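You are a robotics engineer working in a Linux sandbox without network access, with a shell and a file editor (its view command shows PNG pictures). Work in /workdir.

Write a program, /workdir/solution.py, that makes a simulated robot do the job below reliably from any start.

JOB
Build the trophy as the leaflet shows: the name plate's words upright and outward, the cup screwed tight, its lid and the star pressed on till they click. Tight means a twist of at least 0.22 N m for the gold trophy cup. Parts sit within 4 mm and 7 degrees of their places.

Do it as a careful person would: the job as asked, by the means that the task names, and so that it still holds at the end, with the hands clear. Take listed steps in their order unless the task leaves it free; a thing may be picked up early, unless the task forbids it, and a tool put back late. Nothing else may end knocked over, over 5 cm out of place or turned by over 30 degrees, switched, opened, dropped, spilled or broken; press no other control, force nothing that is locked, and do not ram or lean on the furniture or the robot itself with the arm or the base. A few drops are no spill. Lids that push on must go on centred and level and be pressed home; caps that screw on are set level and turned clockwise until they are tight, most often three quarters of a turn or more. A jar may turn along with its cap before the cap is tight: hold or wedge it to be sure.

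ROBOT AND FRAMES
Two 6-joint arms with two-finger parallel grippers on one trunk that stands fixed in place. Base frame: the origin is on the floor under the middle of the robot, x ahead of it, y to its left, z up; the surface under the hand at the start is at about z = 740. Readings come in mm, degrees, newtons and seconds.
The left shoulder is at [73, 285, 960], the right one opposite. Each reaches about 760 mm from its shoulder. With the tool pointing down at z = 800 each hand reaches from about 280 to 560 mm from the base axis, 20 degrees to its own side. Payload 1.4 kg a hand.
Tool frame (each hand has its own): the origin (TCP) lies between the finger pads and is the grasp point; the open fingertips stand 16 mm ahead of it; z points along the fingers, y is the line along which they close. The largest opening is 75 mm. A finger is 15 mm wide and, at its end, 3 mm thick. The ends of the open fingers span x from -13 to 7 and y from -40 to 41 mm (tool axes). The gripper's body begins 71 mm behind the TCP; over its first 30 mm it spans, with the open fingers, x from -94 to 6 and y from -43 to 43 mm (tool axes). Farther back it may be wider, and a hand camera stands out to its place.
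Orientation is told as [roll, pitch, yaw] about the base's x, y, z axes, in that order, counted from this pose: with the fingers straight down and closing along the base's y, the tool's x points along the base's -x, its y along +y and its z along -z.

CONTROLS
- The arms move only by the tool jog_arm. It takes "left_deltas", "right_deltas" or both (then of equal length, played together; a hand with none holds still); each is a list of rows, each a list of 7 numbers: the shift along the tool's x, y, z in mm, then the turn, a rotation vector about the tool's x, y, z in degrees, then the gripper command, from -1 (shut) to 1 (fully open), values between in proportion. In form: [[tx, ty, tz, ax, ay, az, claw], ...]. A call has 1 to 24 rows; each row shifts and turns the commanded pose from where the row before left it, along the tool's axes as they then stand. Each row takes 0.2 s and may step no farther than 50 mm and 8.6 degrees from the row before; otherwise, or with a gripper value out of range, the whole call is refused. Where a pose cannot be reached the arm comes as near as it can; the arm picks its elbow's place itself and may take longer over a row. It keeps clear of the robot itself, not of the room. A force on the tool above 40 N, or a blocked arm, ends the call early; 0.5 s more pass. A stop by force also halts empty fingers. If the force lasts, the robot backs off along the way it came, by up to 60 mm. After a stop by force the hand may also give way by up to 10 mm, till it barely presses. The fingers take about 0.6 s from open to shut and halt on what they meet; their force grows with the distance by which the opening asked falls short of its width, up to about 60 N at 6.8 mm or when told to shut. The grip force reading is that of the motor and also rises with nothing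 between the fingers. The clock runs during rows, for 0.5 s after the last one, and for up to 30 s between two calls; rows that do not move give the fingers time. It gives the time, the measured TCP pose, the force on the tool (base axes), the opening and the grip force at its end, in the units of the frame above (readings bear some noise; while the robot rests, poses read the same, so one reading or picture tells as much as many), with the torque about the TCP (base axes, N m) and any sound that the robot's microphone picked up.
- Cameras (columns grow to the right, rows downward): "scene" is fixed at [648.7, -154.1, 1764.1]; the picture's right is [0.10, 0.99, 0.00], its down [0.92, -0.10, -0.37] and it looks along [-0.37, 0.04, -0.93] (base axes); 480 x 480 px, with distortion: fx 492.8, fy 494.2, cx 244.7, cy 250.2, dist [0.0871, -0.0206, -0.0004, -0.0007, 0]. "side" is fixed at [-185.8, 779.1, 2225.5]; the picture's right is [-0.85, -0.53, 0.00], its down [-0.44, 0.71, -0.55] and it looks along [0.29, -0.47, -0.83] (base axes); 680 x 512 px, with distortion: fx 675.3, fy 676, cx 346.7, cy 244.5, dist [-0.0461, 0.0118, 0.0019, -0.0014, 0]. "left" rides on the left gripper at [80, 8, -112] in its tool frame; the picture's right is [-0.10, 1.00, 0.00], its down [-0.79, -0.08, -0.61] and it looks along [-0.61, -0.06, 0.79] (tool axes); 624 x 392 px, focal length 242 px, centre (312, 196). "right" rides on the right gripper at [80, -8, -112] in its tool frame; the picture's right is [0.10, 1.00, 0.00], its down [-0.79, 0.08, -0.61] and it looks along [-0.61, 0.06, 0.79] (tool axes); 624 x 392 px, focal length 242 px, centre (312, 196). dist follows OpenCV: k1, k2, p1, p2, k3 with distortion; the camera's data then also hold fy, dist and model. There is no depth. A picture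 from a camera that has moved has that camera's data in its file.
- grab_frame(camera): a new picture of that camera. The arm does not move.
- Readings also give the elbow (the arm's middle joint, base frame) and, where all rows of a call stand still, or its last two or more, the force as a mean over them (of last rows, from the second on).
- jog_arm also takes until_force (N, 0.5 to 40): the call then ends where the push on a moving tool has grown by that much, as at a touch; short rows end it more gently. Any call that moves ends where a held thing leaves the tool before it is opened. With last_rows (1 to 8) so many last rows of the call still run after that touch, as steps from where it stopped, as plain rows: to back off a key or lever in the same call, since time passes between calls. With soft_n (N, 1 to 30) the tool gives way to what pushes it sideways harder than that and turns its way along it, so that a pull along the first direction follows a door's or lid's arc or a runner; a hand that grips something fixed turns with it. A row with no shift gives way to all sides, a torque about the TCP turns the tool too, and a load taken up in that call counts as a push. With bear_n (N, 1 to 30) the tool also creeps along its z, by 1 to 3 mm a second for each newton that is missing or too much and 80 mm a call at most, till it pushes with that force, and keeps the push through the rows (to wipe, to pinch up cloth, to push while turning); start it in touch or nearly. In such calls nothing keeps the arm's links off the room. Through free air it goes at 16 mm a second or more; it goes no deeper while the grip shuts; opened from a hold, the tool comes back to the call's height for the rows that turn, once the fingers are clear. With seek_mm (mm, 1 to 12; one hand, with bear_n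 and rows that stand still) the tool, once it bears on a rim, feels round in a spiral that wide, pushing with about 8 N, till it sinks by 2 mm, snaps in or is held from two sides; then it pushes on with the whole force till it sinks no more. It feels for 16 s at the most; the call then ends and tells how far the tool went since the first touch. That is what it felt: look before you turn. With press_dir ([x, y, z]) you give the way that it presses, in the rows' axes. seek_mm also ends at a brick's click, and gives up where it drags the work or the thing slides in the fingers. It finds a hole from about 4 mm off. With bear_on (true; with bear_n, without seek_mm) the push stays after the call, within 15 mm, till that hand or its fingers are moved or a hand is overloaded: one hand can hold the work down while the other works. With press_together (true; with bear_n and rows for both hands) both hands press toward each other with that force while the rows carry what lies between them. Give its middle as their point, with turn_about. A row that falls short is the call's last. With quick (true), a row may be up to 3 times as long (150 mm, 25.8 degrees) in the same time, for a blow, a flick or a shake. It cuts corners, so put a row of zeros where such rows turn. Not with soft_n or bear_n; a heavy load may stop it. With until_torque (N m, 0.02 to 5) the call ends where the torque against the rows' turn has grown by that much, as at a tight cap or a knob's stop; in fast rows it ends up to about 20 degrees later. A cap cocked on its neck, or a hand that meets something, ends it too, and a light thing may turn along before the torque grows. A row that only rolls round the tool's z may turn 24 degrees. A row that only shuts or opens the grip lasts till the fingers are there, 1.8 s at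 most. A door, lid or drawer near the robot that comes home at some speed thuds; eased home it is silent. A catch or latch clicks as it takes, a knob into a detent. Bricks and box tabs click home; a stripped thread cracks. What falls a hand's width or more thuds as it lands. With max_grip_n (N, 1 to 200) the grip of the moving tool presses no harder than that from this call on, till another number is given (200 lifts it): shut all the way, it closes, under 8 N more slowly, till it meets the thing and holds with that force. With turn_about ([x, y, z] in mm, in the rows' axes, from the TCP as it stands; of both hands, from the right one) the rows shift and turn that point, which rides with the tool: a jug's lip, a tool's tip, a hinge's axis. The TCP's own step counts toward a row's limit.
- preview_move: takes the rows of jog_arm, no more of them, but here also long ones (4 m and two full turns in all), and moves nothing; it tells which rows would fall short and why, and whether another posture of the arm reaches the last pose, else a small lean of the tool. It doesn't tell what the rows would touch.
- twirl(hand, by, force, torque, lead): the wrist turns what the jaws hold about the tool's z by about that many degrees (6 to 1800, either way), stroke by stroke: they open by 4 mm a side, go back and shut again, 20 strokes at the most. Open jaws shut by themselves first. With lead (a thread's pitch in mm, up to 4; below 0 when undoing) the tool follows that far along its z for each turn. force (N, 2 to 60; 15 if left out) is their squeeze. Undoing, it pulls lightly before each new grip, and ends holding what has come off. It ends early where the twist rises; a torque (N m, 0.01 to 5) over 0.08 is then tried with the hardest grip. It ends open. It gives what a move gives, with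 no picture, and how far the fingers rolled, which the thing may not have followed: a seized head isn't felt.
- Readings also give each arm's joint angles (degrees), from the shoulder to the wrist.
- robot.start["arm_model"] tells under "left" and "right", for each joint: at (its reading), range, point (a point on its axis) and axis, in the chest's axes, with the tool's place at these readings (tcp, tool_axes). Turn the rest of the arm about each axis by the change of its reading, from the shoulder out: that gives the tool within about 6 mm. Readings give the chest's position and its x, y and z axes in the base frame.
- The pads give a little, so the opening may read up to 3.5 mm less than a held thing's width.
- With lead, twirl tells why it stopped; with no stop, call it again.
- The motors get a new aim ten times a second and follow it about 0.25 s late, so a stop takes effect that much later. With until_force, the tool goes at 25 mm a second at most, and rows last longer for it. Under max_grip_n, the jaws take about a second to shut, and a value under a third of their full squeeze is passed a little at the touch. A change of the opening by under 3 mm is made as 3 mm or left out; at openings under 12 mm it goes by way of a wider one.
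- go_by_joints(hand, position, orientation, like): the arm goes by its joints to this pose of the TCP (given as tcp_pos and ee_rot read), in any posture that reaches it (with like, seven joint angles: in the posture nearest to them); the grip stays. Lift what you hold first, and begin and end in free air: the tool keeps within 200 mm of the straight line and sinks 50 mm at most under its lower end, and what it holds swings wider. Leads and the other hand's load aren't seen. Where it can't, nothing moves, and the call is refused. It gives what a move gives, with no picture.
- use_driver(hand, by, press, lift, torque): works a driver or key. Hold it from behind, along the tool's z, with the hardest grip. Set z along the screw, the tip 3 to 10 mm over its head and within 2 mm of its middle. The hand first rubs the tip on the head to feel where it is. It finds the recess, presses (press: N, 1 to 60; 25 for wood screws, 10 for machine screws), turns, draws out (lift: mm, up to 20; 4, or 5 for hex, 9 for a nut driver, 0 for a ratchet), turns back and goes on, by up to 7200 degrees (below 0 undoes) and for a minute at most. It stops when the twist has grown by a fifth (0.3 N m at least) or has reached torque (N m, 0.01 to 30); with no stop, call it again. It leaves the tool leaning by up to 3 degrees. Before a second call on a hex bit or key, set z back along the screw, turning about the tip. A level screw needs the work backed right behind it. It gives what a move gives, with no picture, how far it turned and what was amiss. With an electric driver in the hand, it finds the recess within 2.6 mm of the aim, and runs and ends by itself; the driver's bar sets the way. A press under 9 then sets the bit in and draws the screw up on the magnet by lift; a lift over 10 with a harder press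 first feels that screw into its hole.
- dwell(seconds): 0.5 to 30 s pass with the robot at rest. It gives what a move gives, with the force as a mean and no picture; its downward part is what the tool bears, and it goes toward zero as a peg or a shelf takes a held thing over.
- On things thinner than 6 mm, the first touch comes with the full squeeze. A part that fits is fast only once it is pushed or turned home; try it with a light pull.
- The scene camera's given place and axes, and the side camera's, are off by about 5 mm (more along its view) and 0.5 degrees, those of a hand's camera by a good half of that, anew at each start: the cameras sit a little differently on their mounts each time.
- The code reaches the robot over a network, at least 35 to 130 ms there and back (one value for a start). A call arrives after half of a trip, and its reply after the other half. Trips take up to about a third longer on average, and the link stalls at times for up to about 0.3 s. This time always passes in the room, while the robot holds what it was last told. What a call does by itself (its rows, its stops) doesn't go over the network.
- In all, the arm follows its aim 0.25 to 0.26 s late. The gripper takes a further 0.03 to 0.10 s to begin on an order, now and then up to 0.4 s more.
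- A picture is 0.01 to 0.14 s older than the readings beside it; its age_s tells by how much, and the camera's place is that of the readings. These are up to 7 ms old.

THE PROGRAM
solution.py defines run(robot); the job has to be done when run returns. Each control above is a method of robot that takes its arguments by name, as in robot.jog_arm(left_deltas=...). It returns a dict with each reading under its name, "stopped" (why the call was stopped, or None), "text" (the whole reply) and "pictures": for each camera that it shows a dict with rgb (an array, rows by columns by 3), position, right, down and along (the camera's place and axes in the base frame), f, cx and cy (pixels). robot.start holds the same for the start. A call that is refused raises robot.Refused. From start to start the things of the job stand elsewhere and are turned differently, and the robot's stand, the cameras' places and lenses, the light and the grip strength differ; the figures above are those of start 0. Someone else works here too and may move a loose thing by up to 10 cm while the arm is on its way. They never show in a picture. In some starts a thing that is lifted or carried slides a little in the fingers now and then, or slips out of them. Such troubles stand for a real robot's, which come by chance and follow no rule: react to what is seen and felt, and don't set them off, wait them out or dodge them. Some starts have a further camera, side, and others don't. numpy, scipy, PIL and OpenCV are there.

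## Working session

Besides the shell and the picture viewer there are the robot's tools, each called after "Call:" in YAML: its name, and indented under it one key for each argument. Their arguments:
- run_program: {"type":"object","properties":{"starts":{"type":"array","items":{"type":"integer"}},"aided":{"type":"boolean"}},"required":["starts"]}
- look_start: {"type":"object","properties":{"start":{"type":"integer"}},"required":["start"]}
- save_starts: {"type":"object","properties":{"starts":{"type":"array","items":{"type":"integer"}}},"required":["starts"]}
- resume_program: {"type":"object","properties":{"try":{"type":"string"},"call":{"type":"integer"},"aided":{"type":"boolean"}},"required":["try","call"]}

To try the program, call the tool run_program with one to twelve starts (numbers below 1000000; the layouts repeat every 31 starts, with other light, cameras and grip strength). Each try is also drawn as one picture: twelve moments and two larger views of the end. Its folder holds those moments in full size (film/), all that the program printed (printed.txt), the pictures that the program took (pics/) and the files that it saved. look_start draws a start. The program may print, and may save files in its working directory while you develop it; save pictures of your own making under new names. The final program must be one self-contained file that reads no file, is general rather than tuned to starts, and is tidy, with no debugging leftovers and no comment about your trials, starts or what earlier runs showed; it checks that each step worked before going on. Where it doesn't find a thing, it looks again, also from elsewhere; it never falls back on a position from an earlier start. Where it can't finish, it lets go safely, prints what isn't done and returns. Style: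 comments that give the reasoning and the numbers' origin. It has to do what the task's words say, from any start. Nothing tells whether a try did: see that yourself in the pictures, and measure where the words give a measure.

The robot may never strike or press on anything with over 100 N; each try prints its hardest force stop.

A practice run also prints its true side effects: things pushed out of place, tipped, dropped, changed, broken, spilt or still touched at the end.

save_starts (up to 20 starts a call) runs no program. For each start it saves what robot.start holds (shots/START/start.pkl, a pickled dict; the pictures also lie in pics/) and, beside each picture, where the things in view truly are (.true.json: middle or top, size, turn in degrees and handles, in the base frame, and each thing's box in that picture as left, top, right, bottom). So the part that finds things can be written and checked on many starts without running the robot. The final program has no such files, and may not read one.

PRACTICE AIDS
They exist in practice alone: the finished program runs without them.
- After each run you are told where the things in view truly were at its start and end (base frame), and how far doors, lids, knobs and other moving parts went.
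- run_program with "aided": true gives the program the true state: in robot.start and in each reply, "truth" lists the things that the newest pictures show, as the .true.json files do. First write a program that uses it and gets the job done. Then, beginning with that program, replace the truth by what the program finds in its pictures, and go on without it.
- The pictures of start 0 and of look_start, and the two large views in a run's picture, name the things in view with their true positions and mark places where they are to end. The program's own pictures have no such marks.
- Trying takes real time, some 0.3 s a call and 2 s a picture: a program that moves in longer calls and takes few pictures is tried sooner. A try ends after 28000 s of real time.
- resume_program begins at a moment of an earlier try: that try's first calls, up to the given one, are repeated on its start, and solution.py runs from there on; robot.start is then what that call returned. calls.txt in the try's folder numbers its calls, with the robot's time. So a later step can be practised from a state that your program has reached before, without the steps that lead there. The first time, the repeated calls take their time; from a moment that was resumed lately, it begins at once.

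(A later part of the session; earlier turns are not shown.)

```bash
cd /workdir; ls; wc -l src/*; cat src/a_geo.py src/b_shapes.py src/c_parts.py
```

```text
build.py
cal1.py
cal2.py
cal3.py
cal4.py
dev.py
dev2.py
devhook.py
ed.py
ex1.py
ex10.py
ex11.py
ex12.py
ex13.py
ex14.py
ex15.py
ex16.py
ex2.py
ex3.py
ex4.py
ex5.py
ex6.py
ex7.py
ex8.py
ex9.py
kin.py
kin2.py
lab.py
mont.py
pics
runs
seg0.py
sh.py
shots
show.sh
solution.py
src
start0
summ.py
tmp
truth.py
vis0.py
x1.py
x2.py
x3.py
x4.py
x5.py
x6.py
x7.py
x8.py
x9.py
   144 src/a_geo.py
   161 src/b_shapes.py
    65 src/c_parts.py
   191 src/d_view.py
   216 src/e_find.py
   200 src/f_arm.py
   150 src/g_room.py
   321 src/h_bench.py
   255 src/i_hands.py
   474 src/j_job.py
    13 src/z_run.py
  2190 total
import copy
import itertools
from collections import namedtuple
from functools import cached_property

import cv2
import numpy as np
from scipy.optimize import linear_sum_assignment
from scipy.spatial.distance import cdist
from scipy.spatial.transform import Rotation

# ---------------------------------------------------------------------------------------------
# Geometry. Poses are 4 x 4 matrices; lengths are in mm, angles in degrees.
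# ---------------------------------------------------------------------------------------------

TABLE = 740.0                                   # height of the work top, from the job sheet
X, Y, Z = np.eye(3)
DOWN = np.diag([-1.0, 1.0, -1.0, 1.0])          # the tool's axes at roll = pitch = yaw = 0
norm = np.linalg.norm


def shift(*offset):
    """A translation, given as three numbers or as a vector; an array of vectors gives an array of poses."""
    offset = np.asarray(offset[0] if len(offset) == 1 else offset, float)
    T = np.tile(np.eye(4), (*offset.shape[:-1], 1, 1))
    T[..., :3, 3] = offset
    return T


def turn(axis, degrees):
    """A rotation about a unit axis; an array of angles gives an array of poses."""
    a = np.radians(degrees)[..., None, None]
    K = np.zeros((4, 4))
    K[:3, :3] = np.cross(np.eye(3), axis)
    return np.eye(4) + np.sin(a) * K + (1 - np.cos(a)) * (K @ K)


def twist(vector):
    """The rotation with this rotation vector."""
    T = np.eye(4)
    T[:3, :3] = Rotation.from_rotvec(vector, degrees=True).as_matrix()
    return T


def rotvec(T):
    return Rotation.from_matrix(T[..., :3, :3]).as_rotvec(degrees=True)


def inverse(T):
    return np.linalg.inv(T)


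def place(T):
    return T[..., :3, 3]


def carry(T, points):
    return np.asarray(points, float) @ T[:3, :3].T + place(T)


def about(point, T):
    """The rotation T, made about the given point."""
    return shift(point) @ T @ shift(-np.asarray(point))


def at(point, T):
    """The orientation of T, put at the given point."""
    T = T.copy()
    T[:3, 3] = point
    return T


def between(A, B, part):
    """The pose that part of the way from A to B."""
    return at(place(A) + part * (place(B) - place(A)), twist(part * rotvec(B @ inverse(A))) @ A)


def heading(vector):
    return np.degrees(np.arctan2(vector[1], vector[0]))


def angle(u, v):
    return np.degrees(np.arctan2(norm(np.cross(u, v)), np.dot(u, v)))


def aligning(u, v):
    """The least rotation that brings direction u onto direction v."""
    axis = np.cross(u, v)
    return twist(axis / max(norm(axis), 1e-12) * angle(u, v))


def wrap(degrees, period=360):
    return (degrees + period / 2) % period - period / 2


# ---------------------------------------------------------------------------------------------
# The arms' kinematics in closed form. Link lengths and joint ranges are those of
# robot.start["arm_model"], less its third joint, which is locked; the elbow is kept 8 degrees
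# short of straight. side is 1 (left) or -1.
# ---------------------------------------------------------------------------------------------

RANGES = np.array([[-148, 173], [-88, 118], [22, 175], [-88, 88], [2, 178], [-118, 118]], float)
UPPER_ARM, FOREARM, WRIST_DROP = 264.0, np.array([245.0, 0, 60]), 74.0
WRIST_TO_TCP = np.array([-44.0, 0, -166.3])


def shoulder(side):
    return np.array([60.0, 300.0 * side, 960.0])


def chain(side, q):
    """Tool pose, joint places and joint axes for joint angles q (any leading shape)."""
    q = np.moveaxis(np.asarray(q, float), -1, 0)
    links = [(shoulder(side), -side * Z, q[0]), (20 * X, Y, q[1]), (UPPER_ARM * Z, Y, q[2] - 90),
             (FOREARM, Y, q[3] - 90), (-WRIST_DROP * Z, side * X, q[4] - 90), (0 * Z, side * Z, q[5])]
    T, places, axes = np.eye(4), [], []
    for offset, axis, degrees in links:
        T = T @ shift(offset) @ turn(axis, degrees)
        places.append(place(T))
        axes.append(T[..., :3, :3] @ axis)
    return T @ shift(WRIST_TO_TCP) @ DOWN, np.stack(places, -2), np.stack(axes, -2)


def solve_joints(side, T):
    """Elbow-up joint angles for tool poses T (any leading shape); NaN where it is too far."""
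    flange = T @ DOWN @ shift(-WRIST_TO_TCP)
    x, y, z = np.moveaxis(place(flange) - shoulder(side), -1, 0)
    azimuth = np.degrees(np.arctan2(y, x))
    M = turn(Z, -azimuth) @ flange
    pitch = np.arctan2(M[..., 0, 2], M[..., 2, 2])
    swing = np.degrees(np.arcsin(np.clip(-M[..., 1, 2], -1, 1)))
    roll = np.degrees(np.arctan2(M[..., 1, 0], M[..., 1, 1]))
    out, up = np.hypot(x, y) - 20 + WRIST_DROP * np.sin(pitch), z + WRIST_DROP * np.cos(pitch)
    span, a, b = np.hypot(out, up), UPPER_ARM, norm(FOREARM)
    with np.errstate(invalid='ignore'):
        lean = np.degrees(np.arctan2(out, up) - np.arccos((a * a + span ** 2 - b * b) / (2 * a * span)))
        bend = np.degrees(np.arccos((span ** 2 - a * a - b * b) / (2 * a * b))) + heading(FOREARM[::2])
    return np.stack([-side * azimuth, lean, bend, np.degrees(pitch) - lean - bend + 180,
                     90 + side * swing, side * roll], -1)


def leeway(q):
    """Degrees left to the nearest joint limit; very negative where there is no solution."""
    return np.nan_to_num(np.minimum(q - RANGES[:, 0], RANGES[:, 1] - q).min(-1), nan=-999)


# ---------------------------------------------------------------------------------------------
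# Shapes. Each piece tells what lies inside it, which edges it offers to an eye (points,
# tangents, weights) and which point sets make up its outline.
# ---------------------------------------------------------------------------------------------

GREEN, GREY, GOLD, RED, BLUE = range(5)         # colour classes; GOLD takes in wood, GREY black and white
SKIN = 0.15                                     # an edge must not be hidden by its own surface


def circle(radius, z, count):
    a = np.linspace(0, 2 * np.pi, count, endpoint=False)
    return np.c_[radius * np.cos(a), radius * np.sin(a), np.full(count, z)]


def segment(a, b, step, weight):
    count = int(norm(b - a) / step + 0.5)
    u = (np.arange(count)[:, None] + 0.5) / max(count, 1)
    return np.c_[a + u * (b - a), np.tile(np.r_[b - a, weight], (count, 1))]


class Lathe:
    """A turned piece: outer and bore are (radius, z) profiles, rings its crisp circular edges.

    Polished flanks mirror the table, so that their outline is faint; flank is its weight.
    """

    def __init__(self, colour, outer, bore=(), rings=(), flank=1.0):
        self.colour, self.rings, self.flank = colour, rings, flank
        self.outer, self.bore = np.array(outer, float), np.array(bore, float).reshape(-1, 2)
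        self.patches = [np.vstack([circle(*a, 20), circle(*b, 20)]) for a, b in zip(outer, outer[1:])]

    def inside(self, P):
        r, z = np.hypot(P[..., 0], P[..., 1]), P[..., 2]
        solid = r < np.interp(z, self.outer[:, 1], self.outer[:, 0]) - SKIN
        if len(self.bore):
            solid &= r > np.interp(z, self.bore[:, 1], self.bore[:, 0], -1, -1) + SKIN
        return solid & (z > self.outer[0, 1] + SKIN) & (z < self.outer[-1, 1] - SKIN)

    def edges(self, eye, step):
        found = []
        for radius, z in self.rings:
            P = circle(radius, z, int(max(10, 2 * np.pi * radius / step)))
            found.append(np.c_[P, -P[:, 1], P[:, 0], 0 * P[:, 0], np.ones(len(P))])
        # The outline of the flanks: ring points where the surface turns away from the eye.
        reach, bearing = max(norm(eye[:2]), 1e-6), heading(eye)
        slopes = np.arctan2(*np.diff(self.outer, axis=0).T)

        def grazing(radius, z, slope):
            cosine = (radius + np.tan(slope) * (eye[2] - z)) / reach
            return np.degrees(np.arccos(np.clip(cosine, -1, 1)))

        for a, b, slope in zip(self.outer, self.outer[1:], slopes):
            half = grazing(*a, slope)
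            for sign in (-1, 1) if 0 < half < 180 else ():
                ends = carry(turn(Z, bearing + sign * half), [[a[0], 0, a[1]], [b[0], 0, b[1]]])
                found.append(segment(*ends, step, self.flank))
        for (radius, z), below, above in zip(self.outer, np.r_[np.pi / 2, slopes], np.r_[slopes, -np.pi / 2]):
            if below > above and (radius, z) not in self.rings:
                P = circle(radius, z, int(max(10, 2 * np.pi * radius / step)))
                off = abs(wrap(heading(P.T) - bearing))
                P = P[(off > grazing(radius, z, below)) & (off < grazing(radius, z, above))]
                found.append(np.c_[P, -P[:, 1], P[:, 0], 0 * P[:, 0], np.full(len(P), self.flank)])
        return np.vstack(found)


class Prism:
    """A polygon drawn out from z = low to z = high."""

    def __init__(self, colour, polygon, low, high, weight=1.0):
        self.colour, self.weight, self.low, self.high = colour, weight, low, high
        self.polygon = np.array(polygon, float)
        self.sides = list(zip(self.polygon, np.roll(self.polygon, -1, 0)))
        middle = self.polygon.mean(0)
        self.patches = [np.array([[*p, z] for p in (a, b, middle) for z in (low, high)]) for a, b in self.sides]

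    def inside(self, P):
        middle = self.polygon.mean(0)
        x, y = (P[..., k] + SKIN * np.sign(P[..., k] - middle[k]) for k in (0, 1))
        solid = np.zeros(x.shape, bool)
        for a, b in self.sides:
            if a[1] != b[1]:
                solid ^= ((a[1] > y) != (b[1] > y)) & (x < a[0] + (y - a[1]) * (b[0] - a[0]) / (b[1] - a[1]))
        return solid & (P[..., 2] > self.low + SKIN) & (P[..., 2] < self.high - SKIN)

    def edges(self, eye, step):
        lines = [(np.r_[a, z], np.r_[b, z]) for a, b in self.sides for z in (self.low, self.high)]
        lines += [(np.r_[a, self.low], np.r_[a, self.high]) for a in self.polygon]
        return np.vstack([segment(a, b, step, self.weight) for a, b in lines])


def box(colour, xs, ys, zs, weight=1.0):
    return Prism(colour, [(xs[i], ys[j]) for i, j in ((0, 0), (1, 0), (1, 1), (0, 1))], *zs, weight)


class Finger:
    """A finger that lies on the +y side of its pad's plane; rows are (z, least x, most x, thickness)."""

    colour = GREY

    def __init__(self, rows, grown=0.0):
        self.rows = np.array(rows, float) + grown * np.array([0, -1, 1, 1])
        self.rows[-1, 0] += grown
        corners = [[(x, y, z) for x in (x0, x1) for y in (0, thick)] for z, x0, x1, thick in self.rows]
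        self.corners = np.array(corners)
        self.patches = [np.vstack(pair) for pair in zip(self.corners, self.corners[1:])]

    def inside(self, P):
        x0, x1, thick = (np.interp(P[..., 2], self.rows[:, 0], self.rows[:, k], np.nan, np.nan) for k in (1, 2, 3))
        return (P[..., 0] > x0 + SKIN) & (P[..., 0] < x1 - SKIN) & (P[..., 1] > SKIN) & (P[..., 1] < thick - SKIN)

    def edges(self, eye, step):
        """The outline that the hand's own camera sees: the pad's far edge, the back's near edge, the tip."""
        line = np.vstack([self.corners[:, 0], self.corners[::-1, 3]])
        return np.vstack([segment(a, b, step, 1.0) for a, b in zip(line, line[1:])])


class Model:
    """Pieces, each with its pose in the model's frame."""

    # Distances along a line of sight at which it is tested for cover: fine near the edge itself.
    SIGHT = np.r_[np.arange(0.6, 6, 0.6), np.arange(6, 30, 1.5), np.arange(30, 200, 3)]

    def __init__(self, *pieces):
        self.pieces = [p if isinstance(p, tuple) else (p, np.eye(4)) for p in pieces]

    def __add__(self, other):
        return Model(*self.pieces, *other.pieces)

    def moved(self, T):
        return Model(*[(piece, T @ P) for piece, P in self.pieces])

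    @cached_property
    def points(self):
        return np.vstack([carry(T, np.vstack(piece.patches)) for piece, T in self.pieces])

    @cached_property
    def middle(self):
        return (self.points.min(0) + self.points.max(0)) / 2

    def hides(self, points, eye):
        ways = (eye - points) / norm(eye - points, axis=1, keepdims=True)
        hidden = np.zeros(len(points), bool)
        for piece, T in self.pieces:
            corners = np.vstack(piece.patches)
            samples = carry(inverse(T), points)[:, None] + (ways @ T[:3, :3])[:, None] * self.SIGHT[:, None]
            near = ((samples > corners.min(0) - 1) & (samples < corners.max(0) + 1)).all(2)
            hidden[np.nonzero(near)[0][piece.inside(samples[near])]] = True
        return hidden

    def edges(self, eye, step):
        """Rows of point, tangent and weight for the edges that the eye sees."""
        found = []
        for piece, T in self.pieces:
            E = piece.edges(carry(inverse(T), eye), step)
            found.append(np.c_[carry(T, E[:, :3]), E[:, 3:6] @ T[:3, :3].T, E[:, 6]])
        E = np.vstack(found)
        E = E[E[:, 6] > 0]
        E[:, 3:6] /= norm(E[:, 3:6], axis=1, keepdims=True)
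        return E[~self.hides(E[:, :3], eye)]


# ---------------------------------------------------------------------------------------------
# The kit and the gripper, as measured in close-up pictures. A part's origin is the middle of
# its underside, with z up as it stands in the finished trophy.
# ---------------------------------------------------------------------------------------------

BORE = 3.15                                     # radius of the holes that go over the 6 mm rod
ROD_TIP = 169.0                                 # above the table
THREAD = 4.5                                    # the cup's way down its thread: turns, and mm
PLATE_IN_STAND = shift(-25, 0, 4)
STAR_MIDDLE = 30.0                              # above the peg's end


def through(height):
    return [(BORE, 0), (BORE, height)]


def star_outline(tip, notch):
    return [carry(turn(Z, 36 * k), [0, notch if k % 2 else tip, 0])[:2] for k in range(10)]


MODELS = {
    'base': Model(box(GREY, (-44.7, 44.7), (-44.7, 44.7), (1.5, 30)),
                  Lathe(GREY, [(3, 30), (3, ROD_TIP)], flank=0.5),
                  box(GOLD, (-35.5, 35.5), (-50, -45), (3, 5), 0.4),
                  box(GOLD, (-35.5, -28), (-50, -45), (5, 23), 0.4),
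                  box(GOLD, (28, 35.5), (-50, -45), (5, 23), 0.4)),
    'plate': Model(box(GREY, (-31, 31), (-1, 1), (0, 38))),
    'stand': Model(box(GOLD, (-75, 75), (-20, 20), (0, 14)), box(GREY, (49, 55), (-3, 3), (14, 14.2))),
    'drum': Model(Lathe(GREY, [(27.85, 0), (27.85, 18)], through(18), [(27.85, 18), (BORE, 18)])),
    'dish': Model(Lathe(GOLD, [(26, 0), (26.8, 2), (26.8, 6), (24.6, 12)], through(2.3) + [(21.8, 2.31), (21.8, 12)],
                        [(24.6, 12), (21.8, 12), (21.8, 2.31), (BORE, 2.3)], 0.3)),
    'column': Model(Lathe(BLUE, [(19.55, 0), (19.55, 70)], [(16.8, 0), (16.8, 70)], [(19.55, 70), (16.8, 70)])),
    'top': Model(Lathe(GREY, [(16.5, 0), (16.5, 6), (23.85, 6.01), (23.85, 13.5), (18, 16)], through(16),
                       [(23.85, 13.5), (BORE, 16)], 0.5)),
    'stem': Model(Lathe(GOLD, [(16, 0), (16, 3.7), (9, 9), (9, 24), (12, 28)], through(28),
                        [(16, 3.7), (12, 28), (BORE, 28)], 0.5)),
    'cup': Model(Lathe(GOLD, [(14.2, 0), (14.2, 2.5), (7, 8), (7, 14), (19.7, 22), (24, 30), (26.5, 42), (27.6, 58)],
                       [(19.5, 32.5), (24.1, 58)], [(14.2, 2.5), (27.6, 58), (24.1, 58), (19.5, 32.5)], 0.3)),
    'lid': Model(Lathe(GOLD, [(23, 0), (23, 6), (28, 6.01), (28, 8.8), (7.9, 18.5), (7.9, 30)], [(3.2, 20), (3.2, 30)],
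                       [(28, 8.8), (7.9, 18.5), (7.9, 30), (3.2, 30)], 0.5)),
    'star': Model((Prism(RED, star_outline(19, 9.3), -3, 3), shift(0, 0, STAR_MIDDLE) @ turn(X, 90)),
                  Lathe(GOLD, [(2.5, 0), (2.5, 8), (7, 8.01), (7, 11), (3.4, 11.01), (3.4, 21)], (),
                        [(7, 8.01), (7, 11)], 0.7)),
}
MODELS['rack'] = MODELS['stand'] + MODELS['plate'].moved(PLATE_IN_STAND)
# Lying down, the star rests on its collar and its top point, which tips it by 5.5 degrees.
STAR_LYING = shift(0, STAR_MIDDLE, 7.9) @ turn(X, 95.5)


def resting(name):
    """A part's pose as it is laid out on the table."""
    return STAR_LYING if name == 'star' else np.eye(4)


FINGER = [(-55.7, -51.9, 10.6, 21.4), (-13.6, -25.9, 8.4, 6.5), (3.9, -14.5, 7.8, 3.9), (15.6, -3.4, 7.7, 1.6)]
PALM = Model(box(GREY, (-94, 13), (-62, 62), (-100, -55), 0))
MOUNTS = {1: shift(80, 7.85, -111.1) @ twist([-28.43, -31.37, 91.75]),      # hand cameras in the tool frame
          -1: shift(80, -7.85, -112.2) @ twist([-30.56, -27.71, 81.08])}


def fingers(opening, grown=0.0):
    finger, pad = Finger(FINGER, grown), shift(0, opening / 2 - grown / 2, 0)
    return Model((finger, pad), (finger, np.diag([1.0, -1, 1, 1]) @ pad))
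```

```bash
cd /workdir; cat src/d_view.py src/e_find.py
```

```text
# ---------------------------------------------------------------------------------------------
# Pictures: colour classes, and the fit of a model's edges.
# ---------------------------------------------------------------------------------------------

UNSEEN = 5                                      # class of the pixels that the hand itself covers


def camera_pose(picture):
    axes = np.c_[picture['right'], picture['down'], picture['along']]
    return shift(picture['position']) @ twist(Rotation.from_matrix(axes).as_rotvec(degrees=True))


class View:
    """A picture without distortion, and the pose that its camera is taken to have."""

    def __init__(self, picture, table_hue=None):
        self.f, self.centre = picture['f'], np.array([picture['cx'], picture['cy']]) - 0.5
        self.pose, self.cover, self.reading = camera_pose(picture), Model(), None
        rgb = picture['rgb']
        if 'dist' in picture:
            ideal = np.array([[self.f, 0, self.centre[0]], [0, self.f, self.centre[1]], [0, 0, 1]])
            lens = ideal.copy()
            lens[1, 1] = picture['fy']
            rgb = cv2.undistort(rgb, lens, np.array(picture['dist']), None, ideal)
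        self.rgb, self.size = rgb.astype(np.float32), np.array(rgb.shape[1::-1])
        # Log ratios of the channels are the same in light and shade. Counted from the table's own
        # ratios, they don't depend on a camera's colour cast either.
        log = np.log(cv2.GaussianBlur(self.rgb, (0, 0), 0.7) + 8)
        hue = log[..., 1:2] - log[..., ::2]
        if table_hue is None:
            table_hue = np.median(hue[(hue[..., 0] > 0) & (hue.sum(2) > 0.27) & (log.mean(2) > 4)], axis=0)
        self.table_hue = table_hue
        over_red, over_blue = np.moveaxis(hue - table_hue, 2, 0)
        self.labels = np.select(
            [(abs(over_red) < 0.075) & (abs(over_blue) < 0.13) & (log.mean(2) > 3.6),
             (over_red < -0.65) & (over_blue < -0.5 * over_red - 0.3),
             (over_blue < -0.5) & (over_red > 0.1),
             over_blue - 0.7 * over_red > 0.26],
            [GREEN, RED, BLUE, GOLD], GREY).astype(np.uint8)
        # Edges are looked for in brightness and, with more weight, in hue: shadows have none.
        log = np.log(self.rgb + 20)
        self.tones = np.dstack([log.mean(2), 2 * (log[..., 1] - log[..., 0]), 1.2 * (log[..., 1] - log[..., 2])])

    def posed(self, pose):
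        """The same picture, in a frame in which its camera has that pose."""
        view = copy.copy(self)
        view.pose, view.cover = pose, self.cover.moved(pose @ inverse(self.pose))
        return view

    def pixels(self, points):
        P = carry(inverse(self.pose), points)
        return P[..., :2] / np.maximum(P[..., 2:], 1e-3) * self.f + self.centre

    def shows(self, pixels, border=3):
        return ((pixels > border) & (pixels < self.size - 1 - border)).all(-1)

    def rays(self, pixels):
        flat = (np.asarray(pixels) - self.centre) / self.f
        ways = np.concatenate([flat, np.ones_like(flat[..., :1])], -1) @ self.pose[:3, :3].T
        return ways / norm(ways, axis=-1, keepdims=True)

    def on_level(self, pixels, z):
        ways = self.rays(pixels)
        return place(self.pose) + ways * (z - self.pose[2, 3]) / np.minimum(ways[..., 2:], -1e-3)

    def paint(self, model, canvas, corner=(0, 0), colour=None):
        """Draws the model's pieces, the farthest first, in their colour classes."""
        patches = [(piece.colour, carry(T, P)) for piece, T in model.pieces for P in piece.patches]
        for own, P in sorted(patches, key=lambda patch: -norm(patch[1].mean(0) - place(self.pose))):
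            outline = cv2.convexHull(np.clip((self.pixels(P) - corner) * 8, -3e4, 3e4).astype(np.int32))
            cv2.fillConvexPoly(canvas, outline, int(own if colour is None else colour), shift=3)
        return canvas

    def blobs(self, colours):
        """Middle (pixels), area and long axis of each patch of these colour classes."""
        mask = cv2.morphologyEx(np.isin(self.labels, colours).astype(np.uint8), cv2.MORPH_OPEN, np.ones((3, 3)))
        found = []
        for outline in cv2.findContours(mask, cv2.RETR_CCOMP, cv2.CHAIN_APPROX_NONE)[0]:
            m = cv2.moments(outline)
            if m['m00'] > 15 and cv2.contourArea(outline, oriented=True) < 0:
                slope = 0.5 * np.arctan2(2 * m['mu11'], m['mu20'] - m['mu02'])
                found.append((np.array([m['m10'], m['m01']]) / m['m00'], m['m00'] + len(outline) / 2,
                              np.array([np.cos(slope), np.sin(slope)])))
        return found

    def likeness(self, model):
        """0 to 1: the overlap of the model's colours with the picture's, close around the model."""
        uv = self.pixels(model.points)
        low, high = np.maximum(uv.min(0) - 6, 0).astype(int), np.minimum(uv.max(0) + 7, self.size).astype(int)
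        if (high - low < 8).any():
            return 0.0
        seen = self.labels[low[1]:high[1], low[0]:high[0]]
        drawn = self.paint(model, np.zeros(seen.shape, np.uint8), low)
        near = (cv2.dilate(drawn, np.ones((9, 9))) > 0) & (seen != UNSEEN)
        pairs = [(drawn > 0, seen > 0)] + [(drawn == c, seen == c) for c in {p.colour for p, _ in model.pieces}]
        if (near & (drawn > 0)).sum() < 40:
            return 0.0
        return np.mean([((a & b & near).sum() + 5) / (((a | b) & near).sum() + 5) for a, b in pairs])

    def contour(self, model, T, cover):
        """The edges of the model at pose T that show in this picture, about 2.5 pixels apart."""
        eye = carry(inverse(T), place(self.pose))
        E = model.edges(eye, 2.5 * norm(eye - model.middle) / self.f)
        E = E[self.shows(self.pixels(carry(T, E[:, :3])))]
        return E[~cover.hides(carry(T, E[:, :3]), place(self.pose))]

    def normals(self, E, T):
        points = carry(T, E[:, :3])
        uv = self.pixels(points)
        along = self.pixels(points + 0.2 * E[:, 3:6] @ T[:3, :3].T) - uv
        return points, uv, along[:, ::-1] * [-1, 1] / (norm(along, axis=1, keepdims=True) + 1e-9)

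    def profiles(self, image, uv, normals, steps):
        """The image across each edge point, as a mean over three pixels along the edge."""
        grid = uv[:, None] + normals[:, None] * steps[:, None]
        along = normals[:, None, ::-1] * [-1, 1]
        return np.mean([cv2.remap(image, (grid + k * along).astype(np.float32), None, cv2.INTER_CUBIC,
                                  borderMode=cv2.BORDER_REPLICATE) for k in (-1, 0, 1)], axis=0)

    def nearest_edges(self, uv, normals, reach):
        """Offset of the likeliest edge along each normal, and its strength from 0 to 1."""
        steps = np.arange(-reach - 2, reach + 2.01, 0.5)
        slope, plain = (norm(P[:, 2:] - P[:, :-2], axis=2) for P in
                        (self.profiles(image, uv, normals, steps) for image in (self.tones, self.rgb)))
        steps, rows = steps[1:-1], np.arange(len(uv))
        peak = (slope[:, 2:-2] >= slope[:, 1:-3]) & (slope[:, 2:-2] > slope[:, 3:-1])
        merit = peak * np.minimum(slope, 0.2 + 0.2 * slope)[:, 2:-2] * np.exp(-(steps[2:-2] / reach) ** 2)
        k = merit.argmax(1) + 2
        strength = np.clip((slope[rows, k] - 0.03) / 0.1, 0, 1) * peak[rows, k - 2]
        # The logarithm shifts an edge to its dark side, so its exact place is taken from plain values.
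        k += np.argmax([plain[rows, k + d] for d in (-1, 0, 1)], axis=0) - 1
        a, b, c = (plain[rows, k + d] for d in (-1, 0, 1))
        return steps[k] + np.clip(0.25 * (a - c) / np.minimum(a - 2 * b + c, -1e-6), -0.25, 0.25), strength

    def best_shift(self, uv, normals, weights, reach):
        """The shift in whole pixels that lays the most edge points on edges of their own direction."""
        low = np.floor(uv.min(0)) - reach - 3
        size = (np.ceil(uv.max(0)) + reach + 4 - low).astype(int)
        tones = cv2.warpAffine(self.tones, np.c_[np.eye(2), -low], tuple(size), borderMode=cv2.BORDER_REPLICATE)
        gy, gx = np.gradient(cv2.GaussianBlur(tones, (0, 0), 0.8), axis=(0, 1))
        xx, xy, yy = (gx * gx).sum(2), (gx * gy).sum(2), (gy * gy).sum(2)
        shifts = np.mgrid[-reach:reach + 1, -reach:reach + 1].reshape(2, -1).T
        u, v = np.moveaxis(np.round(uv - low).astype(int) + shifts[:, None], 2, 0)
        nx, ny = normals.T
        across = np.maximum(nx * nx * xx[v, u] + 2 * nx * ny * xy[v, u] + ny * ny * yy[v, u], 0)
        response = np.sqrt(across) - np.sqrt(np.maximum(xx[v, u] + yy[v, u] - across, 0))
        merit = np.tanh(np.maximum(response, 0) / 0.08) @ weights
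        return shifts[np.argmax(merit * (1 - 0.15 * (norm(shifts, axis=1) / reach) ** 2))]

    def fit(self, model, guess, spread, reach=0, cover=None, pivot=None):
        """Fits the model's edges to the picture's.

        spread: how far the guess may be off, as three shifts of the pivot (the model's middle, unless
        given) and three turns about it. reach: pixels to search for the whole model first. Returns a Fit.
        """
        cover = self.cover if cover is None else self.cover + cover
        prior = np.diag(1 / np.square(np.asarray(spread, float)))
        pivot, T, state = carry(guess, model.middle if pivot is None else pivot), guess, np.zeros(6)
        for band in ([0] if reach else []) + [4, 3, 2, 2, 1.5, 1.5]:
            if band in (0, 4, 2):
                E = self.contour(model, T, cover)
                if len(E) < 12:
                    return Fit(guess, np.zeros((6, 6)), np.zeros((1, 2)), np.ones(1), np.zeros(1))
            points, uv, normals = self.normals(E, T)
            if band:
                offsets, strength = self.nearest_edges(uv, normals, band)
            else:
                offsets, strength = normals @ self.best_shift(uv, normals, E[:, 6], reach), 1.0
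            P = carry(inverse(self.pose), points)
            slope = np.c_[normals, -(normals * P[:, :2]).sum(1) / P[:, 2]] * self.f / P[:, 2:] @ self.pose[:3, :3].T
            J = np.c_[slope, np.radians(np.cross(points - pivot - state[:3], slope))]
            step = np.zeros(6)
            for _ in range(4):
                # Neighbouring points share their errors, so each counts as if it were off by a pixel.
                weights = E[:, 6] * strength / (1 + ((offsets - J @ step) / (band / 3 or 99)) ** 2)
                information = J.T @ (J * weights[:, None])
                step = np.linalg.solve(information + prior, J.T @ (weights * offsets) - prior @ state)
            state += step
            T = shift(state[:3]) @ about(pivot, twist(state[3:])) @ guess
        return Fit(T, information, uv, E[:, 6], strength * np.exp(-((offsets - J @ step) / 0.9) ** 2))


class Fit:
    """A fitted pose, its information matrix, and for each edge point: pixel, weight, and agreement from 0 to 1."""

    def __init__(self, pose, information, pixels, weights, agreement):
        self.pose, self.information = pose, information
        self.pixels, self.weights, self.agreement = pixels, weights, agreement
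        self.support = np.average(agreement, weights=weights)


# ---------------------------------------------------------------------------------------------
# Finding things on the table, and measuring the arms' errors by them.
# ---------------------------------------------------------------------------------------------

KIT = ('base', 'rack', 'drum', 'dish', 'column', 'top', 'stem', 'cup', 'lid', 'star')
ROUND = KIT[2:-1]
STANDING = (10, 10, 10, 0.02, 0.02, 0.02)       # spreads for View.fit: a round part on the table
TURNED = (10, 10, 10, 0.02, 0.02, 10)           # the same for a thing whose heading shows
SYMMETRY = {'base': 4, 'rack': 2, 'stand': 2, 'star': 5}      # headings with nearly the same outline


def merit(view, model, fit):
    """0 to 1: how well edges and colours together bear a fit out."""
    return np.sqrt(fit.support * view.likeness(model.moved(fit.pose)))


def sightings(view, name, model):
    """Tries the thing on every patch of its colour. Returns (merit, pose) pairs."""
    rest, folds = resting(name), SYMMETRY.get(name, 0)
    # The first piece is a thing's body; a half-built trophy is best told by its blue column.
    body = Model(model.pieces[0], *(pair for pair in model.pieces[1:] if pair[0].colour == BLUE)).moved(rest)
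    patch = Model(body.pieces[-1])
    found = []
    for middle, area, long_axis in view.blobs([patch.pieces[0][0].colour]):
        spot = view.on_level(middle, TABLE + patch.middle[2]) - patch.middle * Z
        if norm(spot - place(view.pose)) > 1600:
            continue
        yaws = np.arange(0, 360 / folds, 12) if folds else [0]
        if folds == 2:
            yaws = [heading(np.subtract(*view.on_level([middle + long_axis, middle], TABLE)))]
        guesses = [shift(spot) @ turn(Z, yaw) for yaw in yaws]
        outline = cv2.convexHull(view.pixels(carry(guesses[0], patch.points)).astype(np.float32))
        if not 0.3 < area / max(cv2.contourArea(outline), 1) < 1.8:
            continue
        guess = max(guesses, key=lambda T: view.likeness(body.moved(T)))
        if view.likeness(body.moved(guess)) < 0.35:
            continue
        spread = TURNED if folds else STANDING
        fit = view.fit(body if folds else model, guess, spread, 7)
        if folds:
            poses = [fit.pose @ turn(Z, 360 * k / folds) @ rest for k in range(folds)]
            fits = [view.fit(model, T, spread) for T in poses]
            fit = max(fits, key=lambda f: merit(view, model, f))
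        found.append((merit(view, model, fit), on_table(view, model, fit.pose, rest)))
    return found


def on_table(view, model, T, rest):
    """Slides a fitted pose along the line of sight till the thing rests on the table."""
    way = carry(T, model.middle) - place(view.pose)
    return shift(way * (TABLE + rest[2, 3] - T[2, 3]) / way[2]) @ T


def identify(seen, taken=()):
    """The pose of each thing, by vote over its sightings (name: list). No two share a spot, nor one of those taken."""
    names, spots, votes = list(seen), list(taken), []
    for name in names:
        for score, T in seen[name]:
            middle = carry(T, MODELS[name].middle)[:2]
            k = next((k for k, spot in enumerate(spots) if norm(spot - middle) < 25), len(spots))
            if score > 0.5 and k >= len(taken):
                spots += [middle] * (k == len(spots))
                votes.append((name, k, score ** 4, T))
    tally = np.zeros((len(names), len(spots)))
    for name, k, weight, _ in votes:
        tally[names.index(name), k] += weight
    poses = {}
    for row, k in zip(*linear_sum_assignment(-tally)):
        own = [(weight, T) for name, spot, weight, T in votes if (name, spot) == (names[row], k)]
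        if tally[row, k] > 0.4:
            poses[names[row]] = max((T for _, T in own), key=lambda T: sum(
                weight * np.exp(-norm(place(T) - place(U)) / 5 - norm(rotvec(T @ inverse(U))) / 10) for weight, U in own))
    return poses


class Rig:
    """Where an arm's tool and camera truly are, given the joint angles that it reads.

    The errors are six joint offsets, a shift of the shoulder, a shift of the tool and a turn of
    the camera. Their spreads follow the job sheet: 2 to 6 degrees, mostly in the wrist.
    """

    SPREAD = np.r_[1.5, 1.5, 1.5, 5, 3, 3, [15] * 3, [0.5] * 3, [0.3] * 3]
    SAG = np.array([0, 0.4, 0.3, 0.9, 2.4, 0]) / 300    # degrees per mm of the hand's lever, measured

    def __init__(self, side):
        self.side, self.mount, self.errors = side, MOUNTS[side], np.zeros(len(self.SPREAD))

    def sag(self, q):
        tool, places, axes = chain(self.side, q)
        weight_at = place(tool @ shift(-44, 0, -90))
        return self.SAG * (np.cross(axes, weight_at[..., None, :] - places) @ -Z)

    def tool(self, q, errors=None):
        e = self.errors if errors is None else errors
        return shift(e[6:9]) @ chain(self.side, q + e[:6] + self.sag(q))[0] @ shift(e[9:12])

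    def joints(self, T):
        e = self.errors
        q = solve_joints(self.side, shift(-e[6:9]) @ T @ shift(-e[9:12])) - e[:6]
        return q - self.sag(q - self.sag(q))

    def camera(self, q, errors=None):
        e = self.errors if errors is None else errors
        return self.tool(q, e) @ twist(e[12:]) @ self.mount

    def measure_mount(self, views):
        """The open fingers show where the camera sits (about 3 mm and 0.3 degrees off its drawing)."""
        views = [view.posed(MOUNTS[self.side]) for view in views]
        for view in views:
            view.cover = PALM
        poses = np.array([view.fit(fingers(75), np.eye(4), [3] * 3 + [0.3] * 3, 14).pose for view in views])
        self.mount = inverse(shift(np.median(place(poses), 0)) @ twist(np.median(rotvec(poses), 0))) @ MOUNTS[self.side]


def adjust(rigs, marks, spread, pictures, tolerance):
    """One robust step of bundle adjustment on the rigs' errors and the marks' places.

    marks: (present places, expected places); spread: of the expected ones, per axis.
    pictures: (rig, joint angles, [(mark's index, its place in the camera frame, covariance)]).
    Each picture is also allowed its own 1 mm and 0.15 degrees, for sag and play in the joints.
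    """
    places, expected = marks
    n = len(Rig.SPREAD)
    state = np.concatenate([rig.errors for rig in rigs] + [(places - expected).ravel()])
    H = np.diag(1 / np.concatenate([Rig.SPREAD] * len(rigs) + [spread] * len(places)) ** 2.0)
    g = -H @ state
    for rig, q, seen in pictures:
        if not seen:
            continue
        index, points, covariances = (np.array(column) for column in zip(*seen))
        C, first = rig.camera(q), n * rigs.index(rig)
        world = carry(C, points)
        misfit = world - places[index]
        J = np.zeros((len(seen), 3, len(state)))
        for k, nudge in enumerate(np.eye(n) * 0.01):
            J[:, :, first + k] = (carry(rig.camera(q, rig.errors + nudge), points) - world) / 0.01
        play = np.vstack([np.c_[np.eye(3), np.radians(0.15) * np.cross(np.eye(3), p - place(C))] for p in world])
        S = play @ play.T
        for k, covariance in enumerate(C[:3, :3] @ covariances @ C[:3, :3].T):
            rows = slice(3 * k, 3 * k + 3)
            J[k, :, n * len(rigs) + 3 * index[k]:][:, :3] = -np.eye(3)
            distance = misfit[k] @ np.linalg.solve(covariance + tolerance ** 2 * np.eye(3), misfit[k])
            S[rows, rows] += covariance * (1 + distance) ** 2
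        J = J.reshape(-1, len(state))
        weighted = np.linalg.solve(S, J).T
        H, g = H + weighted @ J, g - weighted @ misfit.ravel()
    step = np.linalg.solve(H, g)
    for k, rig in enumerate(rigs):
        rig.errors = rig.errors + step[n * k:n * k + n]
    places += step[n * len(rigs):].reshape(-1, 3)


def small_blobs(view):
    """Middles (pixels) of the patches that have the size of a part, from the stem to the base."""
    found = []
    for middle, area, _ in view.blobs([GREY, GOLD, RED, BLUE]):
        distance = norm(view.on_level(middle, TABLE) - place(view.pose))
        if 300 < area * (distance / view.f) ** 2 < 20000 and distance < 1600:
            found.append(middle)
    return np.reshape(found, (-1, 2))


def align_roughly(rig, views, marks):
    """Brings a hand's pictures into line with the marks that the fixed camera has found."""
    pairs = [(view, small_blobs(view)) for view in views]
    pairs = [(view, view.posed(np.eye(4)).rays(blobs)) for view, blobs in pairs if len(blobs)]
    wrists = np.mgrid[-10:10.1:2, -8:8.1:2, -8:8.1:2].reshape(3, -1).T
    score = np.zeros(len(wrists))
    for view, rays in pairs:
        C = inverse(rig.camera(view.reading + np.c_[0 * wrists, wrists]))
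        ways = marks @ C[:, :3, :3].transpose(0, 2, 1) + place(C)[:, None]
        cosines = (ways / norm(ways, axis=2, keepdims=True) @ rays.T).max(1)
        score += np.exp((cosines - 1) / np.radians(2.5) ** 2).sum(1)
    rig.errors[3:6] += wrists[score.argmax()]
    places = marks.copy()
    for tolerance in (20, 20, 15, 10, 7, 5, 5):
        pictures = []
        for view, rays in pairs:
            ways = carry(inverse(rig.camera(view.reading)), places)
            nearest = (ways / norm(ways, axis=1, keepdims=True) @ rays.T).argmax(0)
            pictures.append((rig, view.reading, [(k, ray * norm(ways[k]), 16 * np.eye(3) + 1e5 * np.outer(ray, ray))
                                                 for k, ray in zip(nearest, rays)]))
        adjust([rig], (places, marks), [6, 6, 10], pictures, tolerance)


def calibrate(surveys, poses):
    """Refines the rigs and the things' poses by the edges in all pictures; surveys: {rig: views}."""
    names = list(poses)
    expected = np.array([carry(poses[name], MODELS[name].middle) for name in names])
    places = expected.copy()
    for reach in (8, 3):
        pictures, turns = [], {name: [0.0] for name in names}
        for rig, views in surveys.items():
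            for view in views:
                view, seen = view.posed(rig.camera(view.reading)), []
                for k, name in enumerate(names):
                    model, R = MODELS[name], view.pose[:3, :3]
                    others = sum((MODELS[other].moved(poses[other]) for other in names if other != name and
                                  norm(place(poses[other]) - places[k]) < 150), Model())
                    fit = view.fit(model, poses[name], TURNED if name in SYMMETRY else STANDING, reach, others)
                    if merit(view, model, fit) > 0.55:
                        point = carry(inverse(view.pose) @ fit.pose, model.middle)
                        # Blur may make a small thing look a few percent larger or smaller: nearer or farther.
                        covariance = R.T @ np.linalg.inv(fit.information[:3, :3] + 1e-4 * np.eye(3)) @ R
                        seen.append((k, point, covariance + 0.04 ** 2 * np.outer(point, point) + 0.1 * np.eye(3)))
                        turns[name].append(rotvec(fit.pose @ inverse(poses[name]))[2])
                pictures.append((rig, view.reading, seen))
        for tolerance in (6, 3, 2, 2):
            adjust(list(surveys), (places, expected), [50, 50, 0.3], pictures, tolerance)
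        for k, name in enumerate(names):
            T = turn(Z, np.median(turns[name])) @ poses[name]
            poses[name] = shift((places[k] - carry(T, MODELS[name].middle)) * [1, 1, 0]) @ T
    return pictures
```

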